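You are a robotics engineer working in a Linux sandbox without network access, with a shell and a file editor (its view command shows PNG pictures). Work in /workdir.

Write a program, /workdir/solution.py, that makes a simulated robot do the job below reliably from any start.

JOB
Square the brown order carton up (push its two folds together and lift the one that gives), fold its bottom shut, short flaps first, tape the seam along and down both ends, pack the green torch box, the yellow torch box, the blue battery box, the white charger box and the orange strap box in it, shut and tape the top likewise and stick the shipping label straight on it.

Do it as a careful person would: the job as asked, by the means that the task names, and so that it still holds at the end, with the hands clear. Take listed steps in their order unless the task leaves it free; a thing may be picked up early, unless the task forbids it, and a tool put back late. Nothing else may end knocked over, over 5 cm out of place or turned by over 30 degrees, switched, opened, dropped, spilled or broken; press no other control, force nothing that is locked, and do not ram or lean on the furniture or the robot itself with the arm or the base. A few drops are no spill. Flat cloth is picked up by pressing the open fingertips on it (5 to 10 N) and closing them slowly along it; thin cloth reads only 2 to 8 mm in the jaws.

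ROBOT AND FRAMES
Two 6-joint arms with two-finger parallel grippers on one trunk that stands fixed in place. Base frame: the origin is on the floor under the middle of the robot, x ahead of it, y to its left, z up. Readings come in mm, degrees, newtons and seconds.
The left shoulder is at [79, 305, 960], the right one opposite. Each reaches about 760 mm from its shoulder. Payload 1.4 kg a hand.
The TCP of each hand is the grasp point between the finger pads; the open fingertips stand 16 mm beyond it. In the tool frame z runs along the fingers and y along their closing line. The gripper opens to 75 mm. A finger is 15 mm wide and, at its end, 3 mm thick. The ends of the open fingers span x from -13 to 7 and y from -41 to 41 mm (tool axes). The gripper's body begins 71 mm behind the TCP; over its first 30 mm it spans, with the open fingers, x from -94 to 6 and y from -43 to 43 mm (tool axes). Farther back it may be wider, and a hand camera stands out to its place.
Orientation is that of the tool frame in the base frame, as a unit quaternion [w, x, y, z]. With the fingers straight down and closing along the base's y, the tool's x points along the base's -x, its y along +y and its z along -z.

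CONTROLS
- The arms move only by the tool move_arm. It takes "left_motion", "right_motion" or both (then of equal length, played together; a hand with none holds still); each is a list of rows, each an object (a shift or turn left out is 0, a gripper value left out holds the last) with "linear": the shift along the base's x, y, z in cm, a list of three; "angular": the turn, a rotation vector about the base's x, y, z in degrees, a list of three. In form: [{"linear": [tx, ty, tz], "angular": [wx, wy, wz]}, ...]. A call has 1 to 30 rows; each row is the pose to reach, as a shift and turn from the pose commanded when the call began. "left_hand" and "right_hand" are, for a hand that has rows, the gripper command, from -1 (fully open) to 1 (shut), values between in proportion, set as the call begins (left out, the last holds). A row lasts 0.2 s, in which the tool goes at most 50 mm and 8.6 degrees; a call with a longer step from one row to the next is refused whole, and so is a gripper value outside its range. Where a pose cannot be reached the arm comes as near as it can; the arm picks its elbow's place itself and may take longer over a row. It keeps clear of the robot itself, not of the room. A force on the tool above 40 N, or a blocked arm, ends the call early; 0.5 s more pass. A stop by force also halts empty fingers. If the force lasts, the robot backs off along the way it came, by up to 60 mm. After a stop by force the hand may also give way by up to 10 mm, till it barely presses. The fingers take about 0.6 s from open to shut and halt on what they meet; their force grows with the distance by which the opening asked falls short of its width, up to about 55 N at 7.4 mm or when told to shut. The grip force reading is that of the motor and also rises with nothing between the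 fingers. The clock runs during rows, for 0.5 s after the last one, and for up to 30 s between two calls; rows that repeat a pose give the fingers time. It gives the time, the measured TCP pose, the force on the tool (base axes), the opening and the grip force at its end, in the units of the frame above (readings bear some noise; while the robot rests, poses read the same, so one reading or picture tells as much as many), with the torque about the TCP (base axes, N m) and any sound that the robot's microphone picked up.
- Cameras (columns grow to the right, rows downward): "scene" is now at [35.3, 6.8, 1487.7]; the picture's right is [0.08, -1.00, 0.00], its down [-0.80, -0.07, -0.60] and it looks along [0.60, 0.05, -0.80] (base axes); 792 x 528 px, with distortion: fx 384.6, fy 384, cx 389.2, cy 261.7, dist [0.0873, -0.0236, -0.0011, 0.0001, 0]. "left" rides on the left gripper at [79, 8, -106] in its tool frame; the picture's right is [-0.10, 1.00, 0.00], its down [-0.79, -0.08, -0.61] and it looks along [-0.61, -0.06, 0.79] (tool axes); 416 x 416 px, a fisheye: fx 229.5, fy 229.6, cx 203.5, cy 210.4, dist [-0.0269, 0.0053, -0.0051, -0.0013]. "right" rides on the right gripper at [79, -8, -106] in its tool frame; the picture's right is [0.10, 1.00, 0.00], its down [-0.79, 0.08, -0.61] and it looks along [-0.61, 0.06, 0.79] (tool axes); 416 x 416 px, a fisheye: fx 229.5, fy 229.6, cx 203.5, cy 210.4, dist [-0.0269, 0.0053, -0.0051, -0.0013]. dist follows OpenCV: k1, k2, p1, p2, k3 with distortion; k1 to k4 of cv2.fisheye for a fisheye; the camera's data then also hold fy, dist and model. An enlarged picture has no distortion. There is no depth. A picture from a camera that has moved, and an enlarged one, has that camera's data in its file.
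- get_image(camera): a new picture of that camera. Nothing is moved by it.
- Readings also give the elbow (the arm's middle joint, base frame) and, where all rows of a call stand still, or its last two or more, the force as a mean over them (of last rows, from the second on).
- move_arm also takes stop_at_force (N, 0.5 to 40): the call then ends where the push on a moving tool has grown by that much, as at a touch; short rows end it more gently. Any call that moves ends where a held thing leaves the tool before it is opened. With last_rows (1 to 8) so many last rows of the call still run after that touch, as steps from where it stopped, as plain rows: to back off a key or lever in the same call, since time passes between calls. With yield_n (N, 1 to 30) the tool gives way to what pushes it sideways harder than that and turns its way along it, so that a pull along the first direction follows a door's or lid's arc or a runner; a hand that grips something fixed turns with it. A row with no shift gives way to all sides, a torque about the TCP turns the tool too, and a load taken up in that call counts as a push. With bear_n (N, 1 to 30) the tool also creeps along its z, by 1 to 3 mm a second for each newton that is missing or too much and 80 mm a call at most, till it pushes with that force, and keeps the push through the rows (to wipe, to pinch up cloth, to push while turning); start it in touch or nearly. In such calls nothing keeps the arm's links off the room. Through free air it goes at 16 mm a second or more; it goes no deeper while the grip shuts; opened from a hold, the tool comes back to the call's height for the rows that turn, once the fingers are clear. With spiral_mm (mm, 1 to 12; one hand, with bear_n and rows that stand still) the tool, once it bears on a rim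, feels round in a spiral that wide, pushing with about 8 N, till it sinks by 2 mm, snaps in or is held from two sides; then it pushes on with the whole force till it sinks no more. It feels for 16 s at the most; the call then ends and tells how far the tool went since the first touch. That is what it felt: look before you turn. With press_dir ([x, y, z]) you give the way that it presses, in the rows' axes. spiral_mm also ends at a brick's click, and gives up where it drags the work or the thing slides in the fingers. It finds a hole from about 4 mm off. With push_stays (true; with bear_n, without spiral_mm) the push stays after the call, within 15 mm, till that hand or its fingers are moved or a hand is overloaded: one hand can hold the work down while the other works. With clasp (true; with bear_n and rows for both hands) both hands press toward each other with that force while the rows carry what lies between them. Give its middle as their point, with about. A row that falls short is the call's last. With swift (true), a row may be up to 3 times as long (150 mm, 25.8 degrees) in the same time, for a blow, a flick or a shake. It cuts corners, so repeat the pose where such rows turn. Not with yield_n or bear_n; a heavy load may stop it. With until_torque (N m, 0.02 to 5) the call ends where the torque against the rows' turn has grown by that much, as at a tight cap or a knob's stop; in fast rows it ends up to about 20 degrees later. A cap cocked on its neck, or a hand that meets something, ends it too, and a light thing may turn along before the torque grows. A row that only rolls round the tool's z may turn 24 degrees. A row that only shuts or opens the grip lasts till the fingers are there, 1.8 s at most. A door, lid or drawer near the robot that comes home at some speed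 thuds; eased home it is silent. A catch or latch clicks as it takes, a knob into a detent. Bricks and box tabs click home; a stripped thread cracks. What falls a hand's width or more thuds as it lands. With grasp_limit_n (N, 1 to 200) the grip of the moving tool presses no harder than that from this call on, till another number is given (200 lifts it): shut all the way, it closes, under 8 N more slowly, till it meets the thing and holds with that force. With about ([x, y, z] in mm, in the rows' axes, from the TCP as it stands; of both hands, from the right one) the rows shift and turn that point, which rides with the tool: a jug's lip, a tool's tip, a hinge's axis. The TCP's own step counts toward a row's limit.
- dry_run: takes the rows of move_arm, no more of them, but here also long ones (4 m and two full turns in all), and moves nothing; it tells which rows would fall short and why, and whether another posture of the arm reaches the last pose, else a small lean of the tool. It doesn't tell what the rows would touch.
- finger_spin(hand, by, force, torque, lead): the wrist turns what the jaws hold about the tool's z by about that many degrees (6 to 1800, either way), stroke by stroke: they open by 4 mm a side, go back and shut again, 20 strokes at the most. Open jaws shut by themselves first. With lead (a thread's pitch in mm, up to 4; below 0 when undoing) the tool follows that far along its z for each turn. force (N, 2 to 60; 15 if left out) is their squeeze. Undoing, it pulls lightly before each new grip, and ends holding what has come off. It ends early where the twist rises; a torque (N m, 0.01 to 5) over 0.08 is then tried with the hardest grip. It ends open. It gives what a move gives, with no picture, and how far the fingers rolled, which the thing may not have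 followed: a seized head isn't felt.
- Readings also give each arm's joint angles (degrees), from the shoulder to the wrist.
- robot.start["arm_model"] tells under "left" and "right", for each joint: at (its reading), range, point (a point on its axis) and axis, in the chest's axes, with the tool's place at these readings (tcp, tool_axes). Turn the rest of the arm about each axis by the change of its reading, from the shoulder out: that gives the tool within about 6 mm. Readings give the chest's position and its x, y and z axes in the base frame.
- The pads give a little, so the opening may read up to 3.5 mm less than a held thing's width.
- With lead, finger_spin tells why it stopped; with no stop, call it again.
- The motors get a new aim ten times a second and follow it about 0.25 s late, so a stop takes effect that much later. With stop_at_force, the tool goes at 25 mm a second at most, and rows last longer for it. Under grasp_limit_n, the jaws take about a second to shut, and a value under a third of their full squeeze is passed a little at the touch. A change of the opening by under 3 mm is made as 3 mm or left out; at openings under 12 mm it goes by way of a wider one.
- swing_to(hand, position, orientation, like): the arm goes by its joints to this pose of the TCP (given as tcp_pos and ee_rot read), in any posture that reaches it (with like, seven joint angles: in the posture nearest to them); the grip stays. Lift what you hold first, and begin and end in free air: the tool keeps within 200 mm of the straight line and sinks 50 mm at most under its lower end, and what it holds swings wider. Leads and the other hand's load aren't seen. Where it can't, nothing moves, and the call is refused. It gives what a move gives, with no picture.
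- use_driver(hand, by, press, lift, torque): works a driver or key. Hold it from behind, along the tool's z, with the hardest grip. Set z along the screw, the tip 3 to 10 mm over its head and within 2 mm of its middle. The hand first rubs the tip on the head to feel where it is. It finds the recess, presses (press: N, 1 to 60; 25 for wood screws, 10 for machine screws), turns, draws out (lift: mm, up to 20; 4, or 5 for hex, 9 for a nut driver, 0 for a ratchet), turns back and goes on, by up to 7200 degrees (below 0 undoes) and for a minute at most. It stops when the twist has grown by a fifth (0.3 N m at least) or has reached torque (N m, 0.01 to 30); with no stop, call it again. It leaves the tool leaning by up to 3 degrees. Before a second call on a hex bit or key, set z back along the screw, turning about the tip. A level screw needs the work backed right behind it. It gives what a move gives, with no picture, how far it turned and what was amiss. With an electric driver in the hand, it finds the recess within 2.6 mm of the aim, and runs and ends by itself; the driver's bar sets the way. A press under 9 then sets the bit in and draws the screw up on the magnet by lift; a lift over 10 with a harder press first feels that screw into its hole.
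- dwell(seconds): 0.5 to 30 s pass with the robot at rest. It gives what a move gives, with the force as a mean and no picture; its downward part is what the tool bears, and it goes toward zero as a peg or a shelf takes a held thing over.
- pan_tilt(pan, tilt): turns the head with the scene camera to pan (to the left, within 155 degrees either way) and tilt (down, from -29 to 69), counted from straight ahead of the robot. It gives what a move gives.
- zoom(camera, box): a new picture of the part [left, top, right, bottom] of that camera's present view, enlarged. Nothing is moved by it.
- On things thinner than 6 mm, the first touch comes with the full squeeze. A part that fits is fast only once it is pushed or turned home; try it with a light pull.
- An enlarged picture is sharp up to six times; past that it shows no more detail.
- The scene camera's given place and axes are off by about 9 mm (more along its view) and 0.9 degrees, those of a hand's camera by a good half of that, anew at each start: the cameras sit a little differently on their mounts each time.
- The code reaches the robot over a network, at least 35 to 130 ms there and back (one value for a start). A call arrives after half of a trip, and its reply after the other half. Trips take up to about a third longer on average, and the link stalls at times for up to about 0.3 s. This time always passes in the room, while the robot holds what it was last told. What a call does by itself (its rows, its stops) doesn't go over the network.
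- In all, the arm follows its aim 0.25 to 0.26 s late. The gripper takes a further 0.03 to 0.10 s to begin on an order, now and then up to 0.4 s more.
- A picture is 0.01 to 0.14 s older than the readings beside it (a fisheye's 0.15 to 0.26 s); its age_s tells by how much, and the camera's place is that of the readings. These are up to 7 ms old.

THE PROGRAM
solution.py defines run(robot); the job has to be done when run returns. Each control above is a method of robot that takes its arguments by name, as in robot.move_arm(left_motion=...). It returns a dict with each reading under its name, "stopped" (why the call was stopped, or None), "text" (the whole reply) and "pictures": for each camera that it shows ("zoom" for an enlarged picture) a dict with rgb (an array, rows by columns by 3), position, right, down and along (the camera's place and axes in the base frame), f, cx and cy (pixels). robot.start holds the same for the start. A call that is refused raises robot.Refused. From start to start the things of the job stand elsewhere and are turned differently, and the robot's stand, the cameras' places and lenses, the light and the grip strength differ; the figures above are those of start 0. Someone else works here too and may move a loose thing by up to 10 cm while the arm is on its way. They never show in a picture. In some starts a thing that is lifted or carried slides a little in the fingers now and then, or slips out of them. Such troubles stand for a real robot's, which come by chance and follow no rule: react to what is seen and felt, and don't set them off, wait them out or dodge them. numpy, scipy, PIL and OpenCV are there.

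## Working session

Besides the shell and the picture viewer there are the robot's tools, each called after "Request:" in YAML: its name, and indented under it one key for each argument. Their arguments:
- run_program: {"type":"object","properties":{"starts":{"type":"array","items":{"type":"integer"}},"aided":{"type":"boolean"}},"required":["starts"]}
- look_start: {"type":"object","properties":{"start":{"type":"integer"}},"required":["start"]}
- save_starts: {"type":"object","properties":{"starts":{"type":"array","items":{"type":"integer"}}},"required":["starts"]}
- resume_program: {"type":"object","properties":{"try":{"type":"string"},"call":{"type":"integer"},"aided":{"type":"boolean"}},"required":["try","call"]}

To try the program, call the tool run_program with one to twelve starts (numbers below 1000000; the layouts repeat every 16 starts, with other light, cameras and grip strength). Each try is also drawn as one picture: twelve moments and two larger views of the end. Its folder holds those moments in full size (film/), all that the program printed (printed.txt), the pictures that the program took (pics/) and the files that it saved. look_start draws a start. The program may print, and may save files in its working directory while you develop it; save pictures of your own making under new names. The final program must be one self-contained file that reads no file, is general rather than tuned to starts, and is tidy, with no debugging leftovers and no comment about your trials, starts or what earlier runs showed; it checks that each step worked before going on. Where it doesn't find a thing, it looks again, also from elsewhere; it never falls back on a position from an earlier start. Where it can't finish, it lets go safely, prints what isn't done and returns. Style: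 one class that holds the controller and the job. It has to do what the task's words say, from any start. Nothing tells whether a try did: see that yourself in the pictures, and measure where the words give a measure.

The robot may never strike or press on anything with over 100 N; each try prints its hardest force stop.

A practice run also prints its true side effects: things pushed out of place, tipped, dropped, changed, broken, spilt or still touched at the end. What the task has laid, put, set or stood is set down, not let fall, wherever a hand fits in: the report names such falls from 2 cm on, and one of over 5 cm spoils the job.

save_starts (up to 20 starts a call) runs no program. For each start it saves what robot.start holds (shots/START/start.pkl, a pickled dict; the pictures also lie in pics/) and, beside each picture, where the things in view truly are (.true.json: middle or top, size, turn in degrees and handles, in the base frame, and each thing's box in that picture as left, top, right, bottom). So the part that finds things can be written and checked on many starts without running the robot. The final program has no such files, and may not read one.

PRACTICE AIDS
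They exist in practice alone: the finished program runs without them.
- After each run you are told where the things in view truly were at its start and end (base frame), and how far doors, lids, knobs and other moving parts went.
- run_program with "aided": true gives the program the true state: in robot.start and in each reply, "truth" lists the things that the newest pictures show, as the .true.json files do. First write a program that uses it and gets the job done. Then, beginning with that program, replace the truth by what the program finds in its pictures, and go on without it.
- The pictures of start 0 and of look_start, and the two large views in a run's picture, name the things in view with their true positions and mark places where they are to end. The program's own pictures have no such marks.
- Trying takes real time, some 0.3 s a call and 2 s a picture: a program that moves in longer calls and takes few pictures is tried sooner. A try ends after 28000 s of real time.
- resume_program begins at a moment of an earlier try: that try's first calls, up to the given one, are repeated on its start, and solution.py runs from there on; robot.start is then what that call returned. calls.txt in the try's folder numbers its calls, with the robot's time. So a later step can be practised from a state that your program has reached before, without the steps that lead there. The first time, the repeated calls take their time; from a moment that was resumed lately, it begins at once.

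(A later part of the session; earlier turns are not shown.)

```bash
cd /workdir; cat src/b_motion.py src/c_sight.py
```

```text
class CartonPacker:
    """The controller and the job. A step that goes wrong raises RuntimeError."""

    def __init__(self, robot):
        self.robot = robot
        self.reading = dict(robot.start)
        self.aim = {hand: self.tool(hand) for hand in HANDS}
        self.opening = {hand: FULL_OPENING for hand in HANDS}
        self.load = {hand: None for hand in HANDS}  # beads of what each hand carries, in its tool frame
        self.sounds = []
        self.random = np.random.default_rng(0)
        self.head = None
        self.mount = np.zeros(6)
        self.tint = None
        self.solids = {'trunk': [TRUNK]}
        self.poses = {}
        self.gun_grip = None  # the right tool's pose in the gun's frame
        self.packed = []
        self.middle_lane = None  # between the torch boxes, in the carton's frame
        self.place = None  # the carton's x, y and yaw
        self.lying = True
        self.shear = 2.0  # angle between its walls
        self.upper = self.lower = OPEN  # its flaps that face up (or the robot), and the others

    # ------------------------------------------------------------ moving

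    def call(self, control, **arguments):
        try:
            reply = getattr(self.robot, control)(**arguments)
        except self.robot.Refused as refusal:
            raise RuntimeError(f'{control} was refused: {refusal}') from None
        self.reading.update(reply)
        self.sounds += (reply.get('heard') or '').split(', ')
        return reply

    def tool(self, hand):
        w, x, y, z = self.reading[hand + '_ee_rot']
        return pose(self.reading[hand + '_tcp_pos'], Rotation.from_quat([x, y, z, w]).as_matrix())

    def width(self, hand):
        return self.reading[hand + '_grip_width']

    def lag(self, hand, point=(0, 0, 16)):
        """How far a point of the tool stays behind its commanded place."""
        return apply(self.aim[hand], point) - apply(self.tool(hand), point)

    def play(self, rows, grip=None, **options):
        """Run rows of poses, given by hand, with the grippers set to the given openings."""
        self.opening.update(grip or {})
        for snags in range(8):
            before = self.aim
            trouble, rows = self.send(rows, grip or {}, options)
            if not trouble:
                return
            if 'left the tool' not in trouble or any(self.load[hand] is not None for hand in rows):
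                break
            # Nothing was meant to be held: the jaws only came free of something that they touched.
            hand = 'left' if '(left hand)' in trouble else 'right'
            if snags:
                grip = {**(grip or {}), hand: min(self.opening[hand] + 3, FULL_OPENING)}
                self.opening.update(grip)
            lags = sum(np.linalg.norm(np.array(poses[:30])[:, :3, 3] - self.aim[hand][:3, 3], axis=1) for hand, poses in rows.items())
            rows = self.rows_through({**{hand: [T] for hand, T in before.items()}, **{hand: poses[lags.argmin():] for hand, poses in rows.items()}})
        raise RuntimeError(trouble)

    def send(self, rows, grip, options):
        """Returns what stopped the rows, if anything did, and the rows from that call on."""
        while any(rows.values()):
            arguments = {hand + '_hand': float(1 - 2 * opening / FULL_OPENING) for hand, opening in grip.items()}
            for hand, poses in rows.items():
                A = self.aim[hand]
                arguments[hand + '_motion'] = [
                    {'linear': ((T[:3, 3] - A[:3, 3]) / 10).tolist(), 'angular': to_rotvec(T[:3, :3] @ A[:3, :3].T).tolist()}
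                    for T in poses[:30]]
            reply = self.call('move_arm', **arguments, **options)
            trouble = reply['stopped'] or next((key for key in reply if 'out of reach' in key), None)
            if trouble:
                self.aim = {hand: self.tool(hand) for hand in HANDS}
                return trouble, rows
            self.aim = {**self.aim, **{hand: poses[:30][-1] for hand, poses in rows.items()}}
            rows = {hand: poses[30:] for hand, poses in rows.items()}
        return None, rows

    def rows_through(self, ways, step=35.0, turn=7.0):
        """Rows that lead straight through each hand's list of poses; step and turn limit a row."""
        rows, at = {hand: [] for hand in ways}, self.aim
        for index in range(max(map(len, ways.values()))):
            to = {hand: way[min(index, len(way) - 1)] for hand, way in ways.items()}
            count = max(1, int(np.ceil(max(rows_between(at[hand], to[hand], step, turn) for hand in ways) - 1e-6)))
            for hand in ways:
                rows[hand] += [blend(at[hand], to[hand], (row + 1) / count) for row in range(count)]
            at = to
        return rows

    def go(self, left=None, right=None, step=35.0, turn=7.0, rest=1, grip=None):
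        """Move through one pose or a list of poses for each hand, then rest for some rows."""
        ways = {hand: way if isinstance(way, list) else [way] for hand, way in zip(HANDS, (left, right)) if way is not None}
        self.play({hand: poses + poses[-1:] * rest for hand, poses in self.rows_through(ways, step, turn).items()}, grip)

    def go_both(self, pairs, **options):
        self.go(*([pair[hand] for pair in pairs] for hand in HANDS), **options)

    def grip(self, hand, opening, rest=4, **options):
        self.play({hand: [self.aim[hand]] * rest}, {hand: opening}, **options)

    def descend(self, hand, T, above, beyond=0.0):
        """Come down on a pose from `above` it, making up for the arm's sag. Returns how much higher the tool came to rest."""
        self.go(**{hand: shifted(T, above)}, step=20, rest=2)
        sag = self.lag(hand).clip(-15, 15)
        for shift in (above / 2, -beyond * unit(above)):
            self.go(**{hand: shifted(T, sag + shift)}, step=12, rest=2)
            if (self.lag(hand) - sag)[2] < -9:
                break
        return (self.tool(hand) - T)[2, 3]

    def feel_down(self, poses):
        """Lower the hands bit by bit about the given poses until they touch. Returns how much higher each one did."""
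        self.go(**{hand: shifted(T, 9 * Z) for hand, T in poses.items()}, step=12, rest=3)
        sag = {hand: self.lag(hand)[2] for hand in poses}
        for height in range(6, -13, -3):
            free = [hand for hand in poses if self.lag(hand)[2] > sag[hand] - 2.5]
            if free:
                self.go(**{hand: shifted(poses[hand], height * Z) for hand in free}, rest=2)
        return {hand: Z * (self.tool(hand) - T)[2, 3] for hand, T in poses.items()}

    def beads(self, hand, q=None, opening=None):
        """An arm with its hand and load as beads, at joint angles (or a stack of them)."""
        q = solve(hand, self.aim[hand])[0] if q is None else q
        parts = hand_beads(hand, max(self.opening[hand], self.width(hand)) if opening is None else opening)
        if self.load[hand] is not None:
            parts = np.vstack([parts, self.load[hand]])
        return np.concatenate([placed(T, beads) for T, beads in zip(links(hand, q), (*LINK_BEADS, parts))], -2)

    def obstacles(self, *ignored):
        return [part for name, parts in self.solids.items() if name not in ignored for part in parts]

    def room(self, hand, poses, obstacles, opening=None):
        """Clearance from the obstacles at each pose, cut down where a joint is near its limit."""
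        q, margin = solve(hand, poses)
        return np.minimum(gap_to_solids(self.beads(hand, q, opening)[..., UPPER_BEADS:, :], obstacles), 4 * margin - 8)

    def route(self, hand, goal, opening):
        """Joint angles along a smooth way to goal that keeps clear of all that is known and of the other arm."""
        start = solve(hand, self.aim[hand])[0]
        obstacles, other = self.obstacles(), self.beads(OTHER[hand])
        coarse, fine = (0.5 - 0.5 * np.cos(np.linspace(0, np.pi, count)) for count in (28, 161))

        def way(bends, t):
            t = t[:, None]
            q = start + (goal - start) * t + 3 * t * (1 - t) * ((1 - t) * bends[..., None, :6] + t * bends[..., None, 6:])
            return q.clip(np.minimum(JOINT_LOW + 4, np.minimum(start, goal)), np.maximum(JOINT_HIGH - 4, np.maximum(start, goal)))

        def gaps(q):
            beads = self.beads(hand, q, max(opening, self.width(hand)))
            solved, margin = solve(hand, forward(hand, q))
            unsound = (np.abs(solved - q).max(-1) > 1) | (margin < 0)
            return np.minimum(gap_to_solids(beads[..., UPPER_BEADS:, :], obstacles), gap_to_beads(beads, other) - 20) - 60 * unsound

        ends = gaps(np.array([start, goal]))
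        wanted = np.minimum(40, np.minimum(ends[0] + 120 * coarse, ends[1] + 120 * (1 - coarse)))

        def lacks(bends):
            return np.concatenate([(wanted - gaps(way(bends, coarse))).clip(0), 0.12 * bends], -1)

        def slopes(bends):
            values = lacks(bends + np.vstack([np.zeros(12), np.eye(12)]))
            return (values[1:] - values[0]).T

        best, best_lack = np.zeros(12), np.inf
        for attempt in range(6):
            trials = 12.0 * attempt * self.random.normal(size=(40 if attempt else 1, 12))
            bends = trials[(lacks(trials) ** 2).sum(1).argmin()]
            bends = least_squares(lambda change: lacks(bends + change), np.zeros(12), lambda change: slopes(bends + change),
                                  x_scale=15, max_nfev=14, ftol=0.01).x + bends
            lack = lacks(bends)[:-12].max()
            if lack < best_lack:
                best, best_lack = bends, lack
            if best_lack < 8 + 3 * attempt:
                break
        if gaps(way(best, fine)).min() < min(ends.min() - 5, 5):
            raise RuntimeError(f'the {hand} arm has no free way')
        return way(best, fine)

    def travel(self, left=None, right=None, grip=None, step=38.0):
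        """Take one arm after the other through free air to a pose, or to joint angles."""
        for hand, goal in zip(HANDS, (left, right)):
            if goal is None:
                continue
            if goal.ndim == 2:
                goal, margin = solve(hand, goal)
                if margin < 0:
                    raise RuntimeError(f'the {hand} arm does not reach that far')
            opening = (grip or {}).get(hand, self.opening[hand])
            poses = forward(hand, self.route(hand, goal, opening))
            done = np.cumsum([0] + [rows_between(A, B, step, step / 5.5) for A, B in zip(poses, poses[1:])])
            if done[-1] > 0.02 or opening != self.opening[hand]:
                rows = list(poses[np.searchsorted(done, np.linspace(0, done[-1], int(done[-1]) + 2)[1:-1])]) + [poses[-1]]
                self.go(**{hand: rows}, step=48, turn=8.4, grip={hand: opening} if grip and hand in grip else None)

    def park(self, *hands):
        self.travel(**{hand: PARKED for hand in hands or HANDS})

    # ------------------------------------------------------------ seeing

    def unhidden(self, view):
        """Per pixel: 0 where an arm or what it holds is in the way, else 1."""
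        clear = np.ones(view['rgb'].shape[:2], np.float32)
        for hand in HANDS:
            beads = self.beads(hand, solve(hand, self.tool(hand))[0], self.width(hand))
            depths = (beads[:, :3] - view['position']) @ view['along']
            beads, depths = beads[depths > 60], depths[depths > 60]
            for pixel, radius in zip(project(view, beads[:, :3]), view['f'] * (1.15 * beads[:, 3] + 11) / depths):
                cv2.circle(clear, tuple(int(value) for value in pixel.clip(-9000, 9000)), int(radius), 0, -1)
        return clear

    def overview(self):
        """The head's whole view, with its colours worked out and what lies beyond the table masked."""
        view = remounted(self.call('get_image', camera='scene')['pictures']['scene'], self.mount)
        if self.tint is None:
            self.tint = table_tint(view)
        values, unhidden = chroma(view), self.unhidden(view)
        light = table_light(values, self.tint, unhidden)
        self.head = dict(view, size=view['rgb'].shape[1::-1], rgb=None, lights=np.dstack([values[..., 2], light]))
        tiles = corners(solid(pose(), (x, y, TABLE), (130, 200, 0)) for x in range(215, 1020, 130) for y in range(-700, 701, 200))
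        return dict(view, tones=tones(values, self.tint, light), unhidden=unhidden * (outline(view, tiles) > 0), print=3)

    def close_up(self, point, radius):
        """An enlarged view from the head of what lies within radius of a point, matched to the overview's exposure."""
        size = np.array(self.head['size'])
        half = radius * self.head['f'] / np.dot(point - self.head['position'], self.head['along'])
        half = np.clip(half, size[1] / 12, size[1] / 2) * size / size[1]
        middle = np.clip(project(self.head, point), half, size - half)
        left, top, right, bottom = box = [int(value) for value in (*(middle - half), *(middle + half))]
        view = halved(remounted(self.call('zoom', camera='scene', box=box)['pictures']['zoom'], self.mount))
        values, unhidden = chroma(view), self.unhidden(view)
        before, light = np.moveaxis(cv2.resize(self.head['lights'][top:bottom, left:right], unhidden.shape[::-1]), -1, 0)
        exposure = np.median((values[..., 2] - before)[unhidden >= unhidden.max()])
        strokes = 3 if view['f'] < 600 else 5  # pixels across printed strokes
        return dict(view, tones=tones(values, self.tint, light + exposure), unhidden=unhidden, print=strokes)

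    def calibrate(self):
        views = []
        for pan, tilt in ((-45, 66), (-30, 35), (30, 35), (45, 66), (0, 68), (0, 53)):
            self.call('pan_tilt', pan=pan, tilt=tilt)
            views.append(self.call('get_image', camera='scene')['pictures']['scene'])
        self.mount = mounting_error(views)

    def search(self, view, scores, model, height, yaws, joined=5):
        """The places (x, y, yaw) at which a model fits patches of its colour, the best first."""
        def cover(place):
            return covered(view, scores, model(*place))

        def fit(place):
            return agreement(view, scores, model(*place))

        def centred(point, yaw):
            moments = cv2.moments(outline(view, sum(model(*point[:2], yaw)[::2], [])) * view['unhidden'])
            middle = on_plane(view, vec(moments['m10'], moments['m01']) / (moments['m00'] + 1), height)
            return vec(*(2 * point - middle)[:2], yaw)

        points = patches(view, scores[0], height, joined)
        behind, beside, _ = apply(inverse(self.poses['card']), points).T
        groups = [sorted((centred(point, yaw) for yaw in yaws), key=cover)[-4:] for point in points[(behind < 0) | (abs(beside) > 260)]]
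        found = [max((fitted(view, scores, model, trial, (12, 12, 8), rounds=1) for trial in group), key=cover)
                 for group in sorted(groups, key=lambda group: fit(group[-1]))[-5:]]
        return sorted((place for place in found if fit(place) > 0), key=fit, reverse=True)

    def locate(self, name, scoring, model, height, radius, yaws, guess=None, joined=5, good=0.6, around=None):
        """A thing's place (x, y, yaw) and a view of it. It is sought at guess, around a point, all over, then with the head turned."""
        def guesses():
            if guess is not None:
                yield guess
            for point in (guess, around):
                if point is not None:
                    view = self.close_up(vec(*point[:2], height), radius + 170)
                    yield from self.search(view, scoring(view), model, height, yaws, joined)[:2]
            for pan in (0, 30, -30):
                if pan:
                    self.call('pan_tilt', pan=pan, tilt=50)
                view = self.overview()
                if pan:
                    self.call('pan_tilt', pan=0, tilt=53)
                    self.overview()
                yield from self.search(view, scoring(view), model, height, yaws, joined)[:3]

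        for trial in guesses():
            near = self.close_up(vec(*trial[:2], height), radius)
            scores = scoring(near)
            if trial is guess and in_sight(near, model(*guess)) < 0.25 and covered(near, scores[:1], model(*guess)) > -20:
                return guess, near
            turns = (0, 180) if len(scores) > 1 else (0,)
            place = max((fitted(near, scores, model, trial + (0, 0, turn), (8, 8, 4)) for turn in turns),
                        key=lambda place: covered(near, scores, model(*place)))
            if agreement(near, scores, model(*place)) > good:
                return place, near
        raise RuntimeError(f'the {name} is not to be seen')

    def known_place(self, name):
        return vec(*self.poses[name][:2, 3], heading(self.poses[name])) if name in self.poses else None

    def body(self, place=None, shear=None):
        """Frame at the middle of the carton's walls, with z toward its upper (or near) end."""
        place = self.place if place is None else place
        if self.lying:
            rise = CARD + WIDTH / 2 * np.sin(np.radians(self.shear if shear is None else shear))
            return level(*place, TABLE + rise) @ pose(R=rot(Y, -90))
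        return level(*place, TABLE + DEPTH / 2 + (FLAP if self.lower == OPEN else CARD / 2))

    def carton_at(self, place=None, shear=None, upper=None):
        return carton_solids(self.body(place, shear), self.shear if shear is None else shear,
                             self.upper if upper is None else upper, self.lower)

    def set_carton(self, place=None, **state):
        self.place = self.place if place is None else np.array(place, float)
        vars(self).update(state)
        self.solids['carton'] = self.carton_at()

    def see_carton(self):
        """The carton's place, and the angle between its walls as long as that can change."""
        def model(x, y, yaw, shear=self.shear):
            return [corners(self.carton_at((x, y, yaw), shear))]

        def scoring(view):
            flaps = corners([solid(self.rim(), (15, 0, 55), (WIDTH + 50, LENGTH + 50, 110))]) if self.upper == HALF_SHUT else []
            goods = corners([solid(self.rim(), (0, 0, -35), (WIDTH, LENGTH - 40, 0))]) if self.packed and self.upper != SHUT else []
            score = likeness(view, 'brown') * (outline(view, flaps) == 0)
            score = np.where(outline(view, corners(self.solids['card'])) > 0, score.clip(-1, 0), score)
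            return [np.where(outline(view, goods) > 0, score.clip(0), score)]

        (x, y, yaw), view = self.locate('carton', scoring, model, self.body((0, 0, 0))[2, 3], 260, range(-45, 46, 15), self.place,
                                        good=0.3 if self.upper == HALF_SHUT else 0.55)
        place = vec(x, y, wrap(yaw, 180))
        if self.shear > 45 and self.upper == self.lower == OPEN:
            *place, self.shear = fitted(view, scoring(view), model, vec(*place, self.shear), (5, 5, 2, 4))
        self.set_carton(place)
        return view

    def see_tube(self):
        """The lying carton's place and the angle between its walls."""
        view = self.close_up(vec(*self.place[:2], TABLE + 70), 290)
        scores = [likeness(view, 'brown')]

        def model(x, y, yaw, shear):
            return [corners(self.carton_at((x, y, yaw), np.clip(shear, 2, 135)))]

        x, y, _ = next(iter(patches(view, scores[0], TABLE + 70, 5)), (*self.place[:2], 0))
        found = [fitted(view, scores, model, vec(x, y, self.place[2], shear), (12, 12, 5, 12)) for shear in (5, 50, 90)]
        best = max(found, key=lambda parameters: agreement(view, scores, model(*parameters)))
        self.set_carton(best[:3], shear=float(np.clip(best[3], 2, 135)))
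        if agreement(view, scores, model(*best)) < 0.6:
            self.see_carton()

    def see_gun(self):
        place, _ = self.locate('tape gun', coloured('red'), lambda *place: [gun_red_parts(level(*place, GUN_HEIGHT))], GUN_HEIGHT + 20,
                            190, range(0, 360, 15), self.known_place('gun'), joined=25)
        self.set_gun(level(*place, GUN_HEIGHT))

    def set_gun(self, G):
        self.poses['gun'], self.solids['gun'] = G, gun_solids(G)

    def see_label(self):
        def model(*place):
            return [label_parts(level(*place, LABEL_HEIGHT), FLAT)]

        (x, y, yaw), _ = self.locate('label', coloured('white'), model, LABEL_HEIGHT, 110, range(-45, 46, 15), self.known_place('label'))
        label = self.poses['label'] = level(x, y, wrap(yaw, 180), LABEL_HEIGHT)
        self.solids['feeder'] = [solid(label, (26, 0, -38), (114, 116, 76)), solid(label, (0, 0, 0), (*LABEL_SIZE, 2))]

    def resting(self, colour, x, y, yaw):
        """The pose of a box at a place on its board, or beside it."""
        outside = max((max(np.abs(apply(inverse(T), (x, y, 0))[:2]) - half[:2]) for T, half in self.solids.get('order board', [])), default=-99)
        return level(x, y, yaw, np.interp(outside, (-10, 20), (BOARD_TOP, TABLE)) + GOODS[colour][2] / 2)

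    def box_model(self, colour):
        return lambda *place: box_layers(self.resting(colour, *place), np.array(GOODS[colour]), self.head['position'])

    def box_scoring(self, colour):
        """Scores a view for a box, leaving out what the boxes in front of it hide."""
        def distance(name):
            return np.linalg.norm((self.poses[name][:3, 3] - self.head['position'])[:2]) if name in self.poses else np.inf

        in_front = corners(self.solids[name][0] for name in GOODS if name in self.solids and distance(name) < distance(colour) - 30)
        return lambda view: box_scores(dict(view, unhidden=view['unhidden'] * (outline(view, in_front) == 0)), colour)

    def see_box(self, colour):
        length, _, height = GOODS[colour]
        others = [self.poses[name][:3, 3] for name in GOODS if name in self.solids]
        place, view = self.locate(colour + ' box', self.box_scoring(colour), self.box_model(colour), BOARD_TOP + height / 2, length / 2 + 50,
                                  range(0, 360, 20), self.known_place(colour), good=0.45, around=np.mean(others, 0) if others else None)
        self.set_box(colour, self.resting(colour, *place))
        return view

    def box_has_moved(self, colour, before):
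        """Whether a box, of which the hand may now hide a part, fits its known place worse than in an earlier view."""
        layers = self.box_model(colour)(*self.known_place(colour))
        now = self.close_up(self.poses[colour][:3, 3], GOODS[colour][0] / 2 + 50)
        fits = [agreement(view, [score * now['unhidden'] for score in self.box_scoring(colour)(view)], layers) for view in (before, now)]
        return fits[1] < fits[0] - 0.25

    def set_box(self, colour, B):
        self.poses[colour], self.solids[colour] = B, [solid(B, (0, 0, 0), GOODS[colour])]

    def see_card(self):
        def model(*place):
            return [corners([sign_solid(level(*place))])]

        view = self.overview()
        white = [cv2.morphologyEx(likeness(view, 'white'), cv2.MORPH_CLOSE, np.ones((25, 25))) * view['unhidden']]
        trial = max((vec(x, y, 0) for x in range(500, 900, 40) for y in range(-200, 350, 50)), key=lambda place: covered(view, white, model(*place)))
        self.poses['card'] = level(*fitted(view, white, model, trial, (20, 20, 4)))
        self.solids['card'] = [sign_solid(self.poses['card'])]

    def see_scale(self):
        """Correct the head camera's place along its view by the known size of the flat carton."""
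        def model(x, y, yaw, nearer):
            return [[part - nearer * view['along'] * (0, 0, 1) for part in corners(self.carton_at((x, y, yaw)))]]

        view = self.see_carton()
        nearer = fitted(view, [likeness(view, 'brown')], model, vec(*self.place, -OUTLINE_GAIN), (3, 3, 1, 8))[3]
        self.mount[2] += np.clip(nearer + OUTLINE_GAIN, -20, 20)
        self.overview()
        self.see_carton()

    def see_boards(self):
        """The two boards, each of which lies under some of the things."""
        goods = np.mean([self.poses[colour][:2, 3] for colour in GOODS], 0)
        tools = (self.poses['label'][:2, 3] + 2 * self.poses['gun'][:2, 3]) / 3
        for name, size, middle, yaw in (('order board', (210, 320, 8), goods, heading(self.poses['green'])),
                                        ('tools board', (340, 270, 8), tools, heading(self.poses['label']))):
            def model(*place, size=size):
                return [corners([solid(level(*place), (0, 0, 4), size)])]

            near = self.close_up(vec(*middle, TABLE), 260)
            self.poses[name] = level(*fitted(near, [likeness(near, 'slate')], model, vec(*middle, yaw), (25, 25, 4)))
            self.solids[name] = [solid(self.poses[name], (0, 0, 4), size)]

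    def survey(self):
        self.travel(PARKED, PARKED, grip={'left': 0, 'right': 0})
        self.calibrate()
        self.see_card()
        self.see_scale()
        self.see_gun()
        self.poses['gun home'] = self.poses['gun']
        self.see_label()
        for colour in GOODS:
            self.see_box(colour)
        self.see_boards()
```

```bash
cd /workdir; cat src/d_carton.py src/d_flaps.py
```

```text
    # ------------------------------------------------------------ squaring the carton

    def lane(self):
        """The range of y between the two boards."""
        right, left = (np.vstack(corners(self.solids[name]))[:, 1] for name in ('tools board', 'order board'))
        return right.max(), left.min()

    def at_folds(self, base, shear, force, leans, lift=0.0, apart=0.0):
        """Both hands squeezing the folds of the lying carton. base is the middle of the wall it lies on."""
        R = base[:3, :3]
        left_tip = apply(base, (0, LENGTH / 2 + 4 + apart, lift))
        fold = apply(base, vec(0, -LENGTH / 2 - 2 - apart, 4) + rot(X, -shear) @ (0, -WIDTH, 0))
        squeeze = force * unit(apply(base, (0, LENGTH / 2, 4)) - fold)
        ahead = np.interp(np.hypot(fold[0] - 60, fold[1] + 300) + 0.5 * (fold[2] - TABLE), (480, 610), (20, 44))
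        left, right = (R @ rot(X, -lean) @ rot(Y, -tilt) @ DOWN for lean, tilt in zip(leans, (20, ahead)))
        overlap = np.interp(shear, (2, 8, 22, 45), (3, 9, 9, 13))
        planted = -Z * min(force, 2.5) * (lift == 0)
        return {'left': loaded('left', at_tip(left_tip, left, x=6), (planted - squeeze * (1, 1, 0.3), left_tip)),
                'right': loaded('right', pose(fold + right @ (-2, -5, overlap - 16), right), (squeeze + 0.6 * Z * (shear > 3), fold))}

    def base_frame(self):
        return level(*self.place) @ pose((0, WIDTH / 2 * np.cos(np.radians(self.shear)), 0))

    def reach_for(self, goals, see, grip):
        """Travel to the poses that goals() gives, and look again there, until the carton is where they expect it."""
        for _ in range(4):
            before = self.place
            self.travel(**goals(), grip=grip)
            see()
            if np.linalg.norm((self.place - before) * (1, 1, 2.5)) < 15:
                return
        raise RuntimeError('the carton does not stay put')

    def pop(self):
        """Push the folds of the flat carton together, lifting the right one, until it gives. Returns the table's felt heights."""
        def start(height):
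            pair = self.at_folds(self.base_frame(), 2, 0, (6, -4), apart=12)
            return {hand: shifted(pair[hand], Z * height) for hand in HANDS}

        self.reach_for(lambda: start(70), self.see_carton, grip={'left': 0, 'right': 0})
        base = self.base_frame()
        felt = self.feel_down(start(0))

        def squeeze(*stages):
            pairs = [self.at_folds(base, *stage) for stage in stages]
            self.go_both([{hand: shifted(pair[hand], felt[hand]) for hand in HANDS} for pair in pairs], step=8, rest=2)
            return np.linalg.norm(apply(self.tool('left'), (0, 0, 16)) - apply(self.tool('right'), (0, 0, 10)))

        squeeze((2, 0, (6, -4), 2, 12), (2, 3, (8, -6), 2), (2, 8, (8, -6)))
        flat = squeeze((8, 8, (8, -8)), (22, 8, (8, 0)), (22, 8, (8, 18)))
        for force in (19, 23, 26):
            squeeze((22, 10, (8, 18)), (22, force, (8, 18)), (22, force, (8, 18)))
            if squeeze((24, 9, (8, 18)), (42, 6, (8, 14))) < flat - 12:
                return felt
        squeeze((22, 4, (8, 0)), (3, 4, (8, -6)), (3, 0, (8, -6), 4, 10))
        self.go_both([start(70)])
        raise RuntimeError('the carton did not open')

    def square_up(self):
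        """Open the carton and fold it past square for a while, so that it springs back to square."""
        self.see_tube()
        if self.shear > 85:
            return
        if self.shear < 15:
            self.set_carton(shear=2.0)
            felt = self.pop()
            shear = 45.0
        else:
            felt, shear = dict.fromkeys(HANDS, 0 * Z), self.shear
        base = self.base_frame()

        def held(base, shear, force, lift=12.0, apart=0.0):
            leans = np.interp(shear, (45, 78, 100, 125), (8, 26, 46, 60)), np.interp(shear, (55, 125), (12, 20))
            pair = self.at_folds(base, shear, force, leans, lift, apart)
            return {hand: shifted(pair[hand], felt[hand]) for hand in HANDS}

        if self.shear >= 15:
            self.travel(**{hand: shifted(T, 30 * Z) for hand, T in held(base, self.shear, 0, apart=25).items()}, grip={'left': 0, 'right': 0})
            self.go_both([held(base, self.shear, 0, apart=15)], step=12)
        right, left = self.lane()
        goal = level(410, max(right + 145, left - 330), 0)
        self.go_both([held(blend(base, goal, share), shear + (78 - shear) * share, 4.5) for share in np.linspace(0, 1, 5)]
                     + [held(goal, shear, 4) for shear in (90, 102, 115, 127)], step=10, rest=2)
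        self.call('dwell', seconds=10)
        self.go_both([held(goal, shear, 0) for shear in (110, 95, 82)] + [held(goal, 78, 0, lift=70, apart=45)], step=15)
        self.set_carton((*goal[:2, 3], 0), shear=90.0)
        self.see_tube()
        if self.shear < 85:
            raise RuntimeError('the carton is not square')

    # ------------------------------------------------------------ moving the carton

    def clasped(self, middle, yaw, pitch, force, apart=0.0):
        """Both hands pressing the outer face of an open finger on the carton's end walls."""
        W, pair = pose(middle, rot(Z, yaw) @ rot(Y, pitch)), {}
        for hand, side in SIDE.items():
            tip = vec(0, side * (LENGTH / 2 + 2 + apart), 0)
            R = frame(rot(Z, -25 * side) @ X, -Z)
            T = W @ at_tip(tip, R, x=1, y=-side * (FULL_OPENING / 2 + 3))
            pair[hand] = loaded(hand, T, (0.6 * Z * (force > 0) - side * force * W[:3, 1], apply(W, tip)))
        return pair

    def balance_point(self):
        return apply(self.body(), Z * 15 * ((self.lower == SHUT) - (self.upper == SHUT)))

    def clasp_way(self, goal, turn, pitch, heavy=False):
        """Arguments of clasped along the way that takes the carton to goal, turning it forward by a right angle or not at all."""
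        start, force = self.balance_point(), 10 if heavy else 6
        end = vec(*goal[:2], start[2])
        top = start[2] + (0 if heavy else 12)
        if turn:
            reaches = [DEPTH / 2 + (2 if flaps == SHUT else FLAP) for flaps in (self.upper, self.lower)]
            offset = (start - self.body()[:3, 3]) @ self.body()[:3, 2]
            top = TABLE + 14 + np.hypot(reaches[1] + offset, WIDTH / 2 + CARD)
            end[2] = TABLE + (reaches[1] + offset if self.lying else WIDTH / 2 + CARD)
        yaw = self.place[2]
        way = [(start + 15 * Z, yaw, pitch, 0, 28), (start, yaw, pitch, 0, 8), (start, yaw, pitch, force)]
        way += [(vec(*start[:2], max(top, start[2])), yaw, pitch, force)]
        way += [(vec(*(start + (end - start) * min(1, share * 2))[:2], max(top, start[2])), yaw + (goal[2] - yaw) * min(1, share * 2),
                 pitch + 90 * turn * share, force) for share in np.linspace(0, 1, 7)[1:]]
        pitch += 90 * turn
        return way + [(end - 2 * Z, goal[2], pitch, force), (end - 2 * Z, goal[2], pitch, 0, 6), (end + 10 * Z, goal[2], pitch, 0, 28)]

    def best_clasp(self, goals, turn, heavy=False):
        """The roomiest way to one of the goals: its room, the goal and the hands' pitch."""
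        obstacles, options = self.obstacles('carton'), []
        for goal, pitch in itertools.product(goals, (15, 20, 25, 30, 35) if turn else (30, 45, 60, 75, 90)):
            pairs = [self.clasped(*stage) for stage in self.clasp_way(goal, turn, pitch, heavy)]
            room = min(self.room(hand, np.array([pair[hand] for pair in pairs]), obstacles, FULL_OPENING).min() for hand in HANDS)
            options.append((min(room, 35) - 0.05 * abs(pitch - (25 if turn else 55)), goal, pitch))
        return max(options, key=lambda option: option[0])

    def carry_carton(self, goals, turn=False, heavy=False):
        plan = {}

        def approach():
            room, plan['goal'], plan['pitch'] = self.best_clasp(goals, turn, heavy)
            if room < -4:
                raise RuntimeError('the hands have no room to take the carton')
            return self.clasped(*self.clasp_way(plan['goal'], turn, plan['pitch'], heavy)[0])

        self.reach_for(approach, self.see_carton, grip=dict.fromkeys(HANDS, FULL_OPENING))
        pairs = [self.clasped(*stage) for stage in self.clasp_way(plan['goal'], turn, plan['pitch'], heavy)]
        self.go_both(pairs[1:3], step=9, rest=2)
        self.go_both(pairs[3:-2], step=12, turn=5, rest=2)
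        self.go_both(pairs[-2:], step=9, grip=dict.fromkeys(HANDS, FULL_OPENING))
        if turn:
            if not self.lying:
                self.upper, self.lower = self.lower, self.upper
            self.lying = not self.lying
        self.set_carton(plan['goal'])
        self.see_carton()

    def slide_carton(self, goal, heavy=False, slack=12):
        """Bring the carton to a place, unless it is there already."""
        for _ in range(3):
            if np.linalg.norm((self.place - goal) * (1, 1, 3)) < slack:
                return
            self.carry_carton([goal], heavy=heavy)
            slack = max(slack, 25)

    def turn_carton(self, prefer_y=0.0):
        """Tip the carton forward, away from the robot, by a right angle."""
        right, left = self.lane()
        middle = (right + left) / 2
        goals = [(x, y, 0) for x in (385, 400) for y in {np.clip(prefer_y, right + 150, left - 150), middle}]
        if self.best_clasp(goals, True)[0] < 10:
            self.slide_carton((420, middle, 0))
        self.carry_carton(goals, turn=True)

    # ------------------------------------------------------------ the flaps

    def rim(self):
        """Frame at the middle of the creases of the upper flaps."""
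        return self.body() @ pose(Z * DEPTH / 2)

    def work_place(self):
        y = max(0.0, self.lane()[0] + 140)
        return vec(425 if self.lower == OPEN else 450, y, min(2 + 0.08 * y, 6))

    def on_right_flap(self, rim, angle, force=0.0, x=-57.0, drag=0.0):
        inward, up = on_flap(angle, 52)
        tip = vec(x, inward - LENGTH / 2, up)
        T = rim @ over_end('right', tip, np.interp(angle, (0, 60), (25, 40)), 2)
        return loaded('right', T, (rim[:3, :3] @ (into_flap(angle, Y) * force + drag * X), apply(rim, tip)))

    def on_far_flap(self, rim, angle, force=0.0, shove=0.0):
        inward, up = on_flap(angle, np.interp(angle, (70, 90), (72, 68)), 8)
        tip = vec(WIDTH / 2 - inward, np.interp(angle, (0, 60), (-50, -40)), up)
        T = rim @ over_end('right', tip, np.interp(angle, (0, 60), (25, 45)), np.interp(angle, (0, 60), (10, 0)))
        return loaded('right', T, (rim[:3, :3] @ (into_flap(angle, -X) * force - shove * X), apply(rim, tip)))

    def astride(self, rim, angle, force=0.0, roll=0.0, pinch=0.0):
        """The left hand astride the near flap: one finger folds the left flap, and rolling folds the near one with the other.

        As it rolls, the hand slews so that the broad roots of its fingers stay out of the far flap's way.
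        """
        inward, up = on_flap(angle, 42)
        tip = vec(np.interp(angle, (0, 75), (-59, -48)) + min(roll, 40) / 6, LENGTH / 2 - inward, up)
        slew = np.interp(angle, (-20, 40), (20, 6)) + np.interp(roll, (40, 100), (0, 10))
        T = rim @ over_end('left', tip, 15, slew, roll, 26 if roll else 34)
        push = rim[:3, :3] @ into_flap(roll / 2, X) * pinch
        return loaded('left', T, (rim[:3, :3] @ into_flap(angle, -Y) * force - push * (1, 1, 0), apply(rim, tip)),
                      (push, apply(T, (-5, -24, 10))))

    def on_near_flap(self, rim, angle, force=0.0, shove=0.0, beyond=0.0, opening=40.0):
        """One left finger on the near flap; the other reaches across the seam, bears on the far flap and braces against the gun."""
        inward, up = on_flap(angle, np.interp(angle, (60, 85), (72, 69)), 7)
        tip = vec(inward - WIDTH / 2, 60, up)
        T = rim @ over_end('left', tip, np.interp(angle, (0, 60), (35, 40)), 0, 0, -opening / 2 - 1)
        return loaded('left', T, (rim[:3, :3] @ (into_flap(angle, X) * force + shove * X), apply(rim, tip)),
                      (-beyond * (Z + 0.3 * rim[:3, 1]), apply(rim, tip + (opening + 2) * X)))

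    def fold_long_flap(self, hand, angle):
        """Follow the far flap down with the right hand, or the near one with the left.

        A finger that runs ahead of the flap slides to the crease, so each push starts from the angle reached.
        """
        def push(*stage):
            self.go(**{hand: (self.on_near_flap if hand == 'left' else self.on_far_flap)(self.rim(), *stage)}, step=14, rest=2)
            self.see_carton()
            x, _, z = apply(inverse(self.rim()) @ self.tool(hand), (5, -self.width(hand) / 2, 16))
            return np.degrees(np.arctan2(WIDTH / 2 + SIDE[hand] * x, z)) + 4

        shove = 1.0
        for _ in range(9):
            wanted = angle + 19
            angle = push(wanted, 5.6, shove)
            if angle > 66 and push(90, 11) > 80:
                return
            shove += np.clip(0.1 * (wanted - angle), -0.8, 1.0)
        raise RuntimeError('a long flap does not go down')

    def spread_flaps(self):
        """Bend the long flaps outward for a moment: one that leans in would bar the short flaps' way."""
        def inside(angle, force=0.0, rise=0.0):
            rim, pair = self.rim(), {}
            inward, up = on_flap(angle, 68, -5)
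            for hand, side in SIDE.items():
                tip = vec(side * (WIDTH / 2 - inward), 30, up + rise)
                T = rim @ over_end(hand, tip, 52 - 3 * side, 15 + 17 * side)
                pair[hand] = loaded(hand, T, (-force * rim[:3, :3] @ into_flap(angle, -side * X), apply(rim, tip)))
            return pair

        self.reach_for(lambda: inside(12, rise=55), self.see_carton, grip={'left': 0, 'right': 0})
        self.go_both([inside(*stage) for stage in ((12, 0), (0, 0), (-8, 3.5), (-17, 5.3))], step=12, rest=5)
        self.go_both([inside(-10), inside(8, rise=55)], step=15)
        self.set_carton(upper=SPLAYED)

    def fold_flaps(self):
        """Fold the short flaps, then the long ones. The left hand stays on them and holds them flat."""
        def start():
            rim = self.rim()
            return {'left': shifted(self.astride(rim, -20), 25 * rim[:3, 1] + 10 * Z),
                    'right': shifted(self.on_right_flap(rim, -20), -20 * rim[:3, 1])}

        self.reach_for(start, self.see_carton, grip={'left': 64, 'right': 0})
        first = self.rim()
        along = first[:3, 1]
        stages = ((-20, 0), (0, 0), (22, 4), (50, 5))
        self.go([self.astride(first, angle, 1.12 * force) for angle, force in stages],
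                [self.on_right_flap(first, *stage) for stage in stages], step=10)
        self.go([self.astride(first, *stage) for stage in ((75, 6.2), (94, 6.7))],
                [self.on_right_flap(first, *stage) for stage in ((75, 5.4, -45, 1), (95, 5.7, -30, 2), (97, 5.7, 25, 2))], step=10)
        self.set_carton(upper=HALF_SHUT)
        self.go(left=[self.astride(first, 96, 6.7, *stage) for stage in ((30, 1), (50, 3), (65, 4), (80, 4.5), (100, 5.5))],
                step=10, turn=5, grip={'left': 48})
        self.see_carton()

        off = self.on_right_flap(first, 80, 0, 25)
        behind = self.on_far_flap(self.rim(), -20)
        self.go(right=[off, shifted(off, 60 * Z - 100 * along), shifted(behind, -110 * along), behind], step=25)
        self.fold_long_flap('right', 0)
        self.go(left=[self.astride(first, 92, 0, 70), self.astride(first, 88, 0, 40), shifted(self.astride(first, 88, 0, 5), 15 * Z)],
                step=12, grip={'left': 57})
        self.go(left=self.on_near_flap(self.rim(), 8, opening=57), step=12, rest=0)
        self.go(left=self.on_near_flap(self.rim(), 20), step=12, rest=0, grip={'left': 40})
        self.fold_long_flap('left', 25)
        self.go(left=self.on_near_flap(self.rim(), 90, 8, beyond=8), step=12, rest=2)
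        off = self.on_far_flap(self.rim(), 90)
        self.go(right=[off, shifted(off, 70 * Z - 60 * along)], step=20)
        self.set_carton(upper=SHUT, shear=90.0)
        self.see_carton()
```

```bash
cd /workdir; cat src/e_tape.py src/g_label.py src/z_end.py
```

```text
    # ------------------------------------------------------------ the tape gun

    def holding(self, G, *pushes):
        """The right hand's command that has the gun at G, bearing its weight and pushing as given."""
        return loaded('right', G @ self.gun_grip, (GUN_WEIGHT * Z, apply(G, GUN_CENTROID)), *pushes)

    def take_gun(self, slant=None):
        grip = handle_grip(slant)
        for _ in range(4):
            self.see_gun()
            G = self.poses['gun']
            self.travel(right=shifted(G @ grip, 85 * Z), grip={'right': 60})
            self.see_gun()
            if rows_between(G, self.poses['gun'], 9, 5) > 1:
                continue
            if self.descend('right', G @ grip, 40 * Z) < 9:
                self.grip('right', 0, rest=5)
                if 17 < self.width('right') < 29:
                    self.gun_grip = inverse(G) @ self.tool('right')
                    self.load['right'] = placed(inverse(self.gun_grip), GUN_BEADS)
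                    del self.solids['gun']
                    self.go(right=self.holding(shifted(G, 70 * Z)), step=15)
                    return
            self.grip('right', 60)
            self.go(right=shifted(G @ grip, 85 * Z))
            self.park('right')
        raise RuntimeError('the tape gun could not be taken')

    def lay_gun(self, G):
        self.travel(right=self.holding(shifted(G, 60 * Z)), step=28)
        self.go(right=[self.holding(shifted(G, 12 * Z)), shifted(G @ self.gun_grip, -2 * Z)], step=10, rest=3)
        self.load['right'] = None
        self.grip('right', 60)
        self.set_gun(G)
        self.go(right=shifted(self.aim['right'], 85 * Z))

    def ready_place(self):
        """Where the gun lies crosswise on its board, so that the hand can take it either way round."""
        def merit(G):
            raised = shifted(G, 70 * Z)
            holds = [handle_grip(slant) for slant in (None, HIGH_SLANT, LOW_SLANT)]
            grips = [shifted(G @ hold, height * Z) for hold in holds for height in (0, 85)]
            grips += [loaded('right', raised @ hold, (GUN_WEIGHT * Z, raised[:3, 3])) for hold in holds]
            q, margin = solve('right', np.array(grips))
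            hand, gun = self.beads('right', q, 60)[:, UPPER_BEADS:], placed(G, GUN_BEADS)
            return min(margin.min(), *(gap_to_solids(beads, self.solids['feeder'], floor=0).min() for beads in (hand, gun)))

        places = [self.poses['tools board'] @ level(x, y, yaw, GUN_HEIGHT - TABLE)
                  for y, yaw, x in itertools.product((-60, -45, -30, -75), (-90, -100, -80, -110, -70), (-85, -100, -70))]
        return max(places, key=lambda G: min(merit(G), 22))

    def lay_gun_ready(self):
        place = self.ready_place()
        self.take_gun()
        self.lay_gun(place)
        self.park('right')
        self.see_gun()

    def put_gun_back(self):
        for _ in range(3):
            self.take_gun()
            self.lay_gun(self.poses['gun home'])
            self.park('right')
            self.see_gun()
            if rows_between(self.poses['gun'], self.poses['gun home'], 25, 12) < 1:
                return
        raise RuntimeError('the tape gun is not back in its place')

    # ------------------------------------------------------------ taping

    def rolling(self, top, y, z, attitude, force=(0, 0)):
        """The right hand's command that has the roller at (y, z) in the seam's plane, pushing along y and z."""
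        G = top @ gun_on_seam(y, z, *attitude)
        return self.holding(G, (top[:3, :3] @ vec(0, *force), apply(G, ROLLER)))

    def plan_far_end(self, top):
        """The gun's attitude for the left end wall, and a pose in which the left hand pins the carton meanwhile."""
        obstacles, middle = self.obstacles('carton'), vec(60, 13, -4, -45, 5, 37, -5, 25)
        spread = vec(4, 5, 3, 18, 30, 12, 20, 35)

        def pin(x, y, tilt, azimuth, roll):
            return at_tip(apply(top, (x, y, 0)), rot(Z, azimuth) @ rot(Y, -tilt) @ rot(Z, roll) @ DOWN)

        def cost(change):
            values = middle + spread * change
            stages = ((110, 12, (0, -5)), (150, 10, (0, 0)), (150, -22, (0, 0)), (142, -22, (-5, 0)), (142, -60, (-5, 0)))
            right, right_margin = solve('right', np.array([self.rolling(top, y, z, values[:3], force) for y, z, force in stages]))
            T = pin(*values[3:])
            left, left_margin = solve('left', np.array([shifted(T, 30 * Z), loaded('left', T, (-8 * Z, T[:3, 3]))]))
            right, left = self.beads('right', right), self.beads('left', left, 0)
            rooms = [gap_to_beads(right, left.reshape(-1, 4)).min() - 10, 4 * right_margin.min(), 4 * left_margin.min(),
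                     2 * gap_to_solids(right[:, UPPER_BEADS:], obstacles).min(),
                     3 * gap_to_solids(right[:, UPPER_BEADS:-len(GUN_BEADS)], [solid(top, (0, 0, -100), (WIDTH, LENGTH, 200))]).min(),
                     3 * (left[0, :, 2] - left[0, :, 3] - top[2, 3] - 15)[np.linalg.norm(left[0, :, :2] - top[:2, 3], axis=1) < 170].min()]
            return (np.clip(40 - np.array(rooms), 0, None) ** 2).sum() + 12 * change @ change

        best = minimize(cost, np.zeros(8), method='Nelder-Mead',
                        options=dict(initial_simplex=np.vstack([np.zeros(8), np.eye(8)]), maxfev=350)).x
        values = middle + spread * best
        return values[:3], pin(*values[3:])

    def roll(self, top, *stages, step=8):
        """Take the gun through stages, each as rolling takes it. Returns the y and z that the roller got to."""
        self.go(right=[self.rolling(top, *stage) for stage in stages], step=step, turn=4, rest=2)
        return apply(inverse(top) @ self.tool('right') @ inverse(self.gun_grip), ROLLER)[1:]

    def tape_right_end(self, top):
        """Press the tape's end on the right wall and roll up over the edge. Returns top, moved to where the wall was felt."""
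        upright = (-10, 0, 0 if self.lower == OPEN else 5)
        for force in (6, 7.5, 9):
            self.travel(right=self.rolling(top, -AT_WALL - 50, -50, upright), step=28)
            self.sounds = []
            y, _ = self.roll(top, (-AT_WALL, -53, upright), (-AT_WALL, -53, upright, (force, 0)))
            felt = top @ pose(Y * np.clip(y + AT_WALL - 3, -12, 15))
            self.roll(felt, (-AT_WALL, -23, upright, (6, 1)), (-AT_WALL, -3, upright, (5.5, 1.5)))
            for lift in (1.5, 3, 4.5):
                y, z = self.roll(felt, (-137, 8, upright, (3.5, lift)), (-127, 12, upright, (2.5, lift - 2)))
                if y > -126 and z > 5:
                    break
            else:
                raise RuntimeError('the roller does not come over the edge')
            if 'rip' in self.sounds:
                return felt
            self.roll(felt, (-AT_WALL - 30, 30, upright), step=20)
        raise RuntimeError('the tape does not stick')

    def tape_left_end(self, top, attitude):
        """Roll over the left edge and down the wall."""
        for further in (0, 7, 14):
            _, z = self.roll(top, (138 + further, 12, attitude, (0, -4)), (150 + further, 10, attitude, (0, -1)),
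                             (152 + further, -5, attitude), (148 + further, -22, attitude))
            if z < -4:
                break
        else:
            raise RuntimeError('the roller does not come over the edge')
        self.roll(top, (142, -22, attitude, (-5, 0)))
        self.roll(top, (142, -62, attitude, (-5, 0)))
        self.roll(top, (AT_WALL + 15, -55, attitude))

    def tape_seam(self):
        """Up the right end, along the seam and down the left end. It begins with the left hand holding the flaps."""
        self.take_gun(HIGH_SLANT if self.lower == OPEN else LOW_SLANT)
        self.see_carton()
        top = shifted(self.rim(), CARD / 2 * Z)
        attitude, pin = self.plan_far_end(top)
        pin = inverse(top) @ pin
        top = self.tape_right_end(top)
        self.roll(top, (-112, 12, (-8, 0, 0), (2, -4)), (-90, 12, (-5, 0, 0), (2, -6)), (-50, 12, (0, 0, 0), (2, -7)), (25, 12, (0, 0, 0), (0, -7)))

        T = self.tool('left')
        self.go(left=[T, shifted(T, (0, 10, 25)), shifted(T, (0, 60, 55))], step=14, grip={'left': 46})
        self.travel(left=ALOFT, grip={'left': 0})
        self.see_carton()
        top = shifted(self.rim(), CARD / 2 * Z)
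        pin = top @ pin
        self.roll(top, (70, 12, 0.35 * attitude, (0, -6)), (110, 12, attitude, (0, -5)))
        self.travel(left=shifted(pin, 30 * Z))
        self.go(left=[pin, loaded('left', pin, (-8 * Z, pin[:3, 3]))], step=8, rest=2)
        self.tape_left_end(top, attitude)
        self.go(left=[pin, shifted(pin, 30 * Z)], step=12, grip={'left': 6})
        self.travel(left=ALOFT)
        self.roll(top, (AT_WALL + 25, -20, attitude), (AT_WALL + 25, 35, attitude), (100, 55, 0.6 * attitude), (0, 40, 0.1 * attitude), step=20)
        self.lay_gun(self.poses['gun'])
        self.park()

    def close_end(self):
        self.slide_carton(self.work_place(), heavy=self.lower != OPEN)
        self.fold_flaps()
        self.tape_seam()

    # ------------------------------------------------------------ the label

    def pinching(self, L, pitch, height=0.0):
        """The right hand's pose that has the near end of a label at L between its fingertips."""
        return L @ at_tip(vec(PINCH_DEPTH - LABEL_SIZE[0] / 2, 0, height), rot(Y, pitch) @ rot(X, 90) @ frame(X, -Z))

    def label_at(self, L, profile):
        """The pose near L at which a label with the given profile is seen, and how well it fits there."""
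        def model(*place):
            return [label_parts(level(*place, L[2, 3]), profile)]

        view = self.close_up(L[:3, 3], 100)
        scores = [likeness(view, 'white')]
        place = fitted(view, scores, model, vec(*L[:2, 3], heading(L)), (5, 5, 3))
        return level(*place, L[2, 3]), agreement(view, scores, model(*place))

    def take_label(self):
        for _ in range(4):
            self.see_label()
            L = self.poses['label']
            T, back = self.pinching(L, 28, 4), -L[:3, 0]
            self.travel(right=shifted(T, 50 * back), grip={'right': 28})
            self.see_label()
            if rows_between(L, self.poses['label'], 6, 4) > 1:
                continue
            self.go(right=shifted(T, 18 * back), step=10, rest=2)
            self.go(right=shifted(T, self.lag('right').clip(-8, 8)), step=8, rest=2)
            self.grip('right', 0, rest=6)
            self.go(right=[shifted(T, 12 * back + 8 * Z), shifted(T, 35 * back + 30 * Z), shifted(T, 50 * back + 100 * Z)], step=7, rest=3)
            if self.label_at(shifted(L, 50 * back + 40 * Z), HANGING)[1] > 0.4:
                self.load['right'] = strung(((0, 0, 30), (0, -12, 85), 38))
                return
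            self.park('right')
        raise RuntimeError('the label could not be taken')

    def label_place(self):
        """Where the label belongs: lengthwise on the near flap, as the instruction card shows it."""
        return self.rim() @ pose((-45, 0, CARD / 2), rot(Z, 90))

    def lay_label(self):
        """Let the label down on the carton, free end first, and line it up by sight before the fingers leave it."""
        self.see_carton()
        self.travel(right=self.pinching(self.label_place(), 22, 85), step=25)
        self.load['right'] = np.zeros((0, 4))  # still held, but no longer masked in pictures
        self.see_carton()
        goal = L = self.label_place()
        for _ in range(5):
            self.go(right=self.pinching(L, 22, 22), step=7, rest=3)
            seen, fit = self.label_at(goal, LANDING)
            if fit < 0.6:
                raise RuntimeError('the label is not where the fingers should hold it')
            if rows_between(seen, goal, 3, 0.7) < 1:
                break
            L = goal @ inverse(seen) @ L
        self.go(right=self.pinching(L, 22, 2), step=5, rest=2)
        self.load['right'] = None
        self.grip('right', 12)
        self.go(right=[shifted(self.pinching(L, 22, height), -back * L[:3, 0]) for back, height in ((30, 4), (60, 45))], step=6)

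    def rub_label(self):
        """Press the label on in its middle, then rub all over it, line by line."""
        def finger(x, y, force, height=0.0, drag=0.0):
            tip = apply(L, (x, y, height))
            return loaded('right', at_tip(tip, self.rim()[:3, :3] @ rot(X, 10) @ DOWN), (drag * L[:3, 0] - force * Z, tip))

        self.park('right')
        self.see_carton()
        L, fit = self.label_at(self.label_place(), FLAT)
        if fit < 0.6:
            raise RuntimeError('the label does not lie on the carton')
        self.travel(right=finger(0, 0, 0, 30), grip={'right': 0})
        for x in (0, 40, -40):
            self.go(right=[finger(x, 0, 0, 12), finger(x, 0, 0), finger(x, 0, 10)], step=8, rest=3)
            self.go(right=[finger(x, 0, 0), finger(x, 0, 0, 12)], step=15, rest=0)
        for y in (0, -15, 15, -29, 29):
            self.go(right=[finger(0, y, 0, 12), finger(0, y, 0), finger(0, y, 6)], step=10, rest=0)
            for side in (1, -1):
                self.go(right=finger(side * 58, y, 6, drag=side * 3.5), step=12)
            self.go(right=[finger(-58, y, 0), finger(-58, y, 0, 12)], step=15, rest=0)
        self.go(right=finger(-55, 0, 0, 50))
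        self.park()
        self.see_carton()
        L, fit = self.label_at(self.label_place(), FLAT)
        if fit < 0.6 or rows_between(L, self.label_place(), 12, 3) > 1:
            raise RuntimeError('the label is not straight')

    def steps(self):
        return [('find the things', self.survey),
                ('lay the tape gun ready', self.lay_gun_ready),
                ('square the carton up', self.square_up),
                ('stand it bottom up', self.turn_carton),
                ('bring it within reach', lambda: self.slide_carton(self.work_place())),
                ('fold the bottom shut', self.fold_flaps),
                ('tape the bottom', self.tape_seam),
                ('tip it over', self.turn_carton),
                ('stand it upright', lambda: self.turn_carton(70)),
                ('pack the boxes', self.pack),
                ('bring it within reach', lambda: self.slide_carton(self.work_place(), heavy=True)),
                ('spread the long flaps', self.spread_flaps),
                ('fold the top shut', self.fold_flaps),
                ('tape the top', self.tape_seam),
                ('put the tape gun back', self.put_gun_back),
                ('take the label', self.take_label),
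                ('lay the label on the carton', self.lay_label),
                ('rub the label down', self.rub_label)]

    def work(self):
        for name, step in self.steps():
            step()


def run(robot):
    CartonPacker(robot).work()
```

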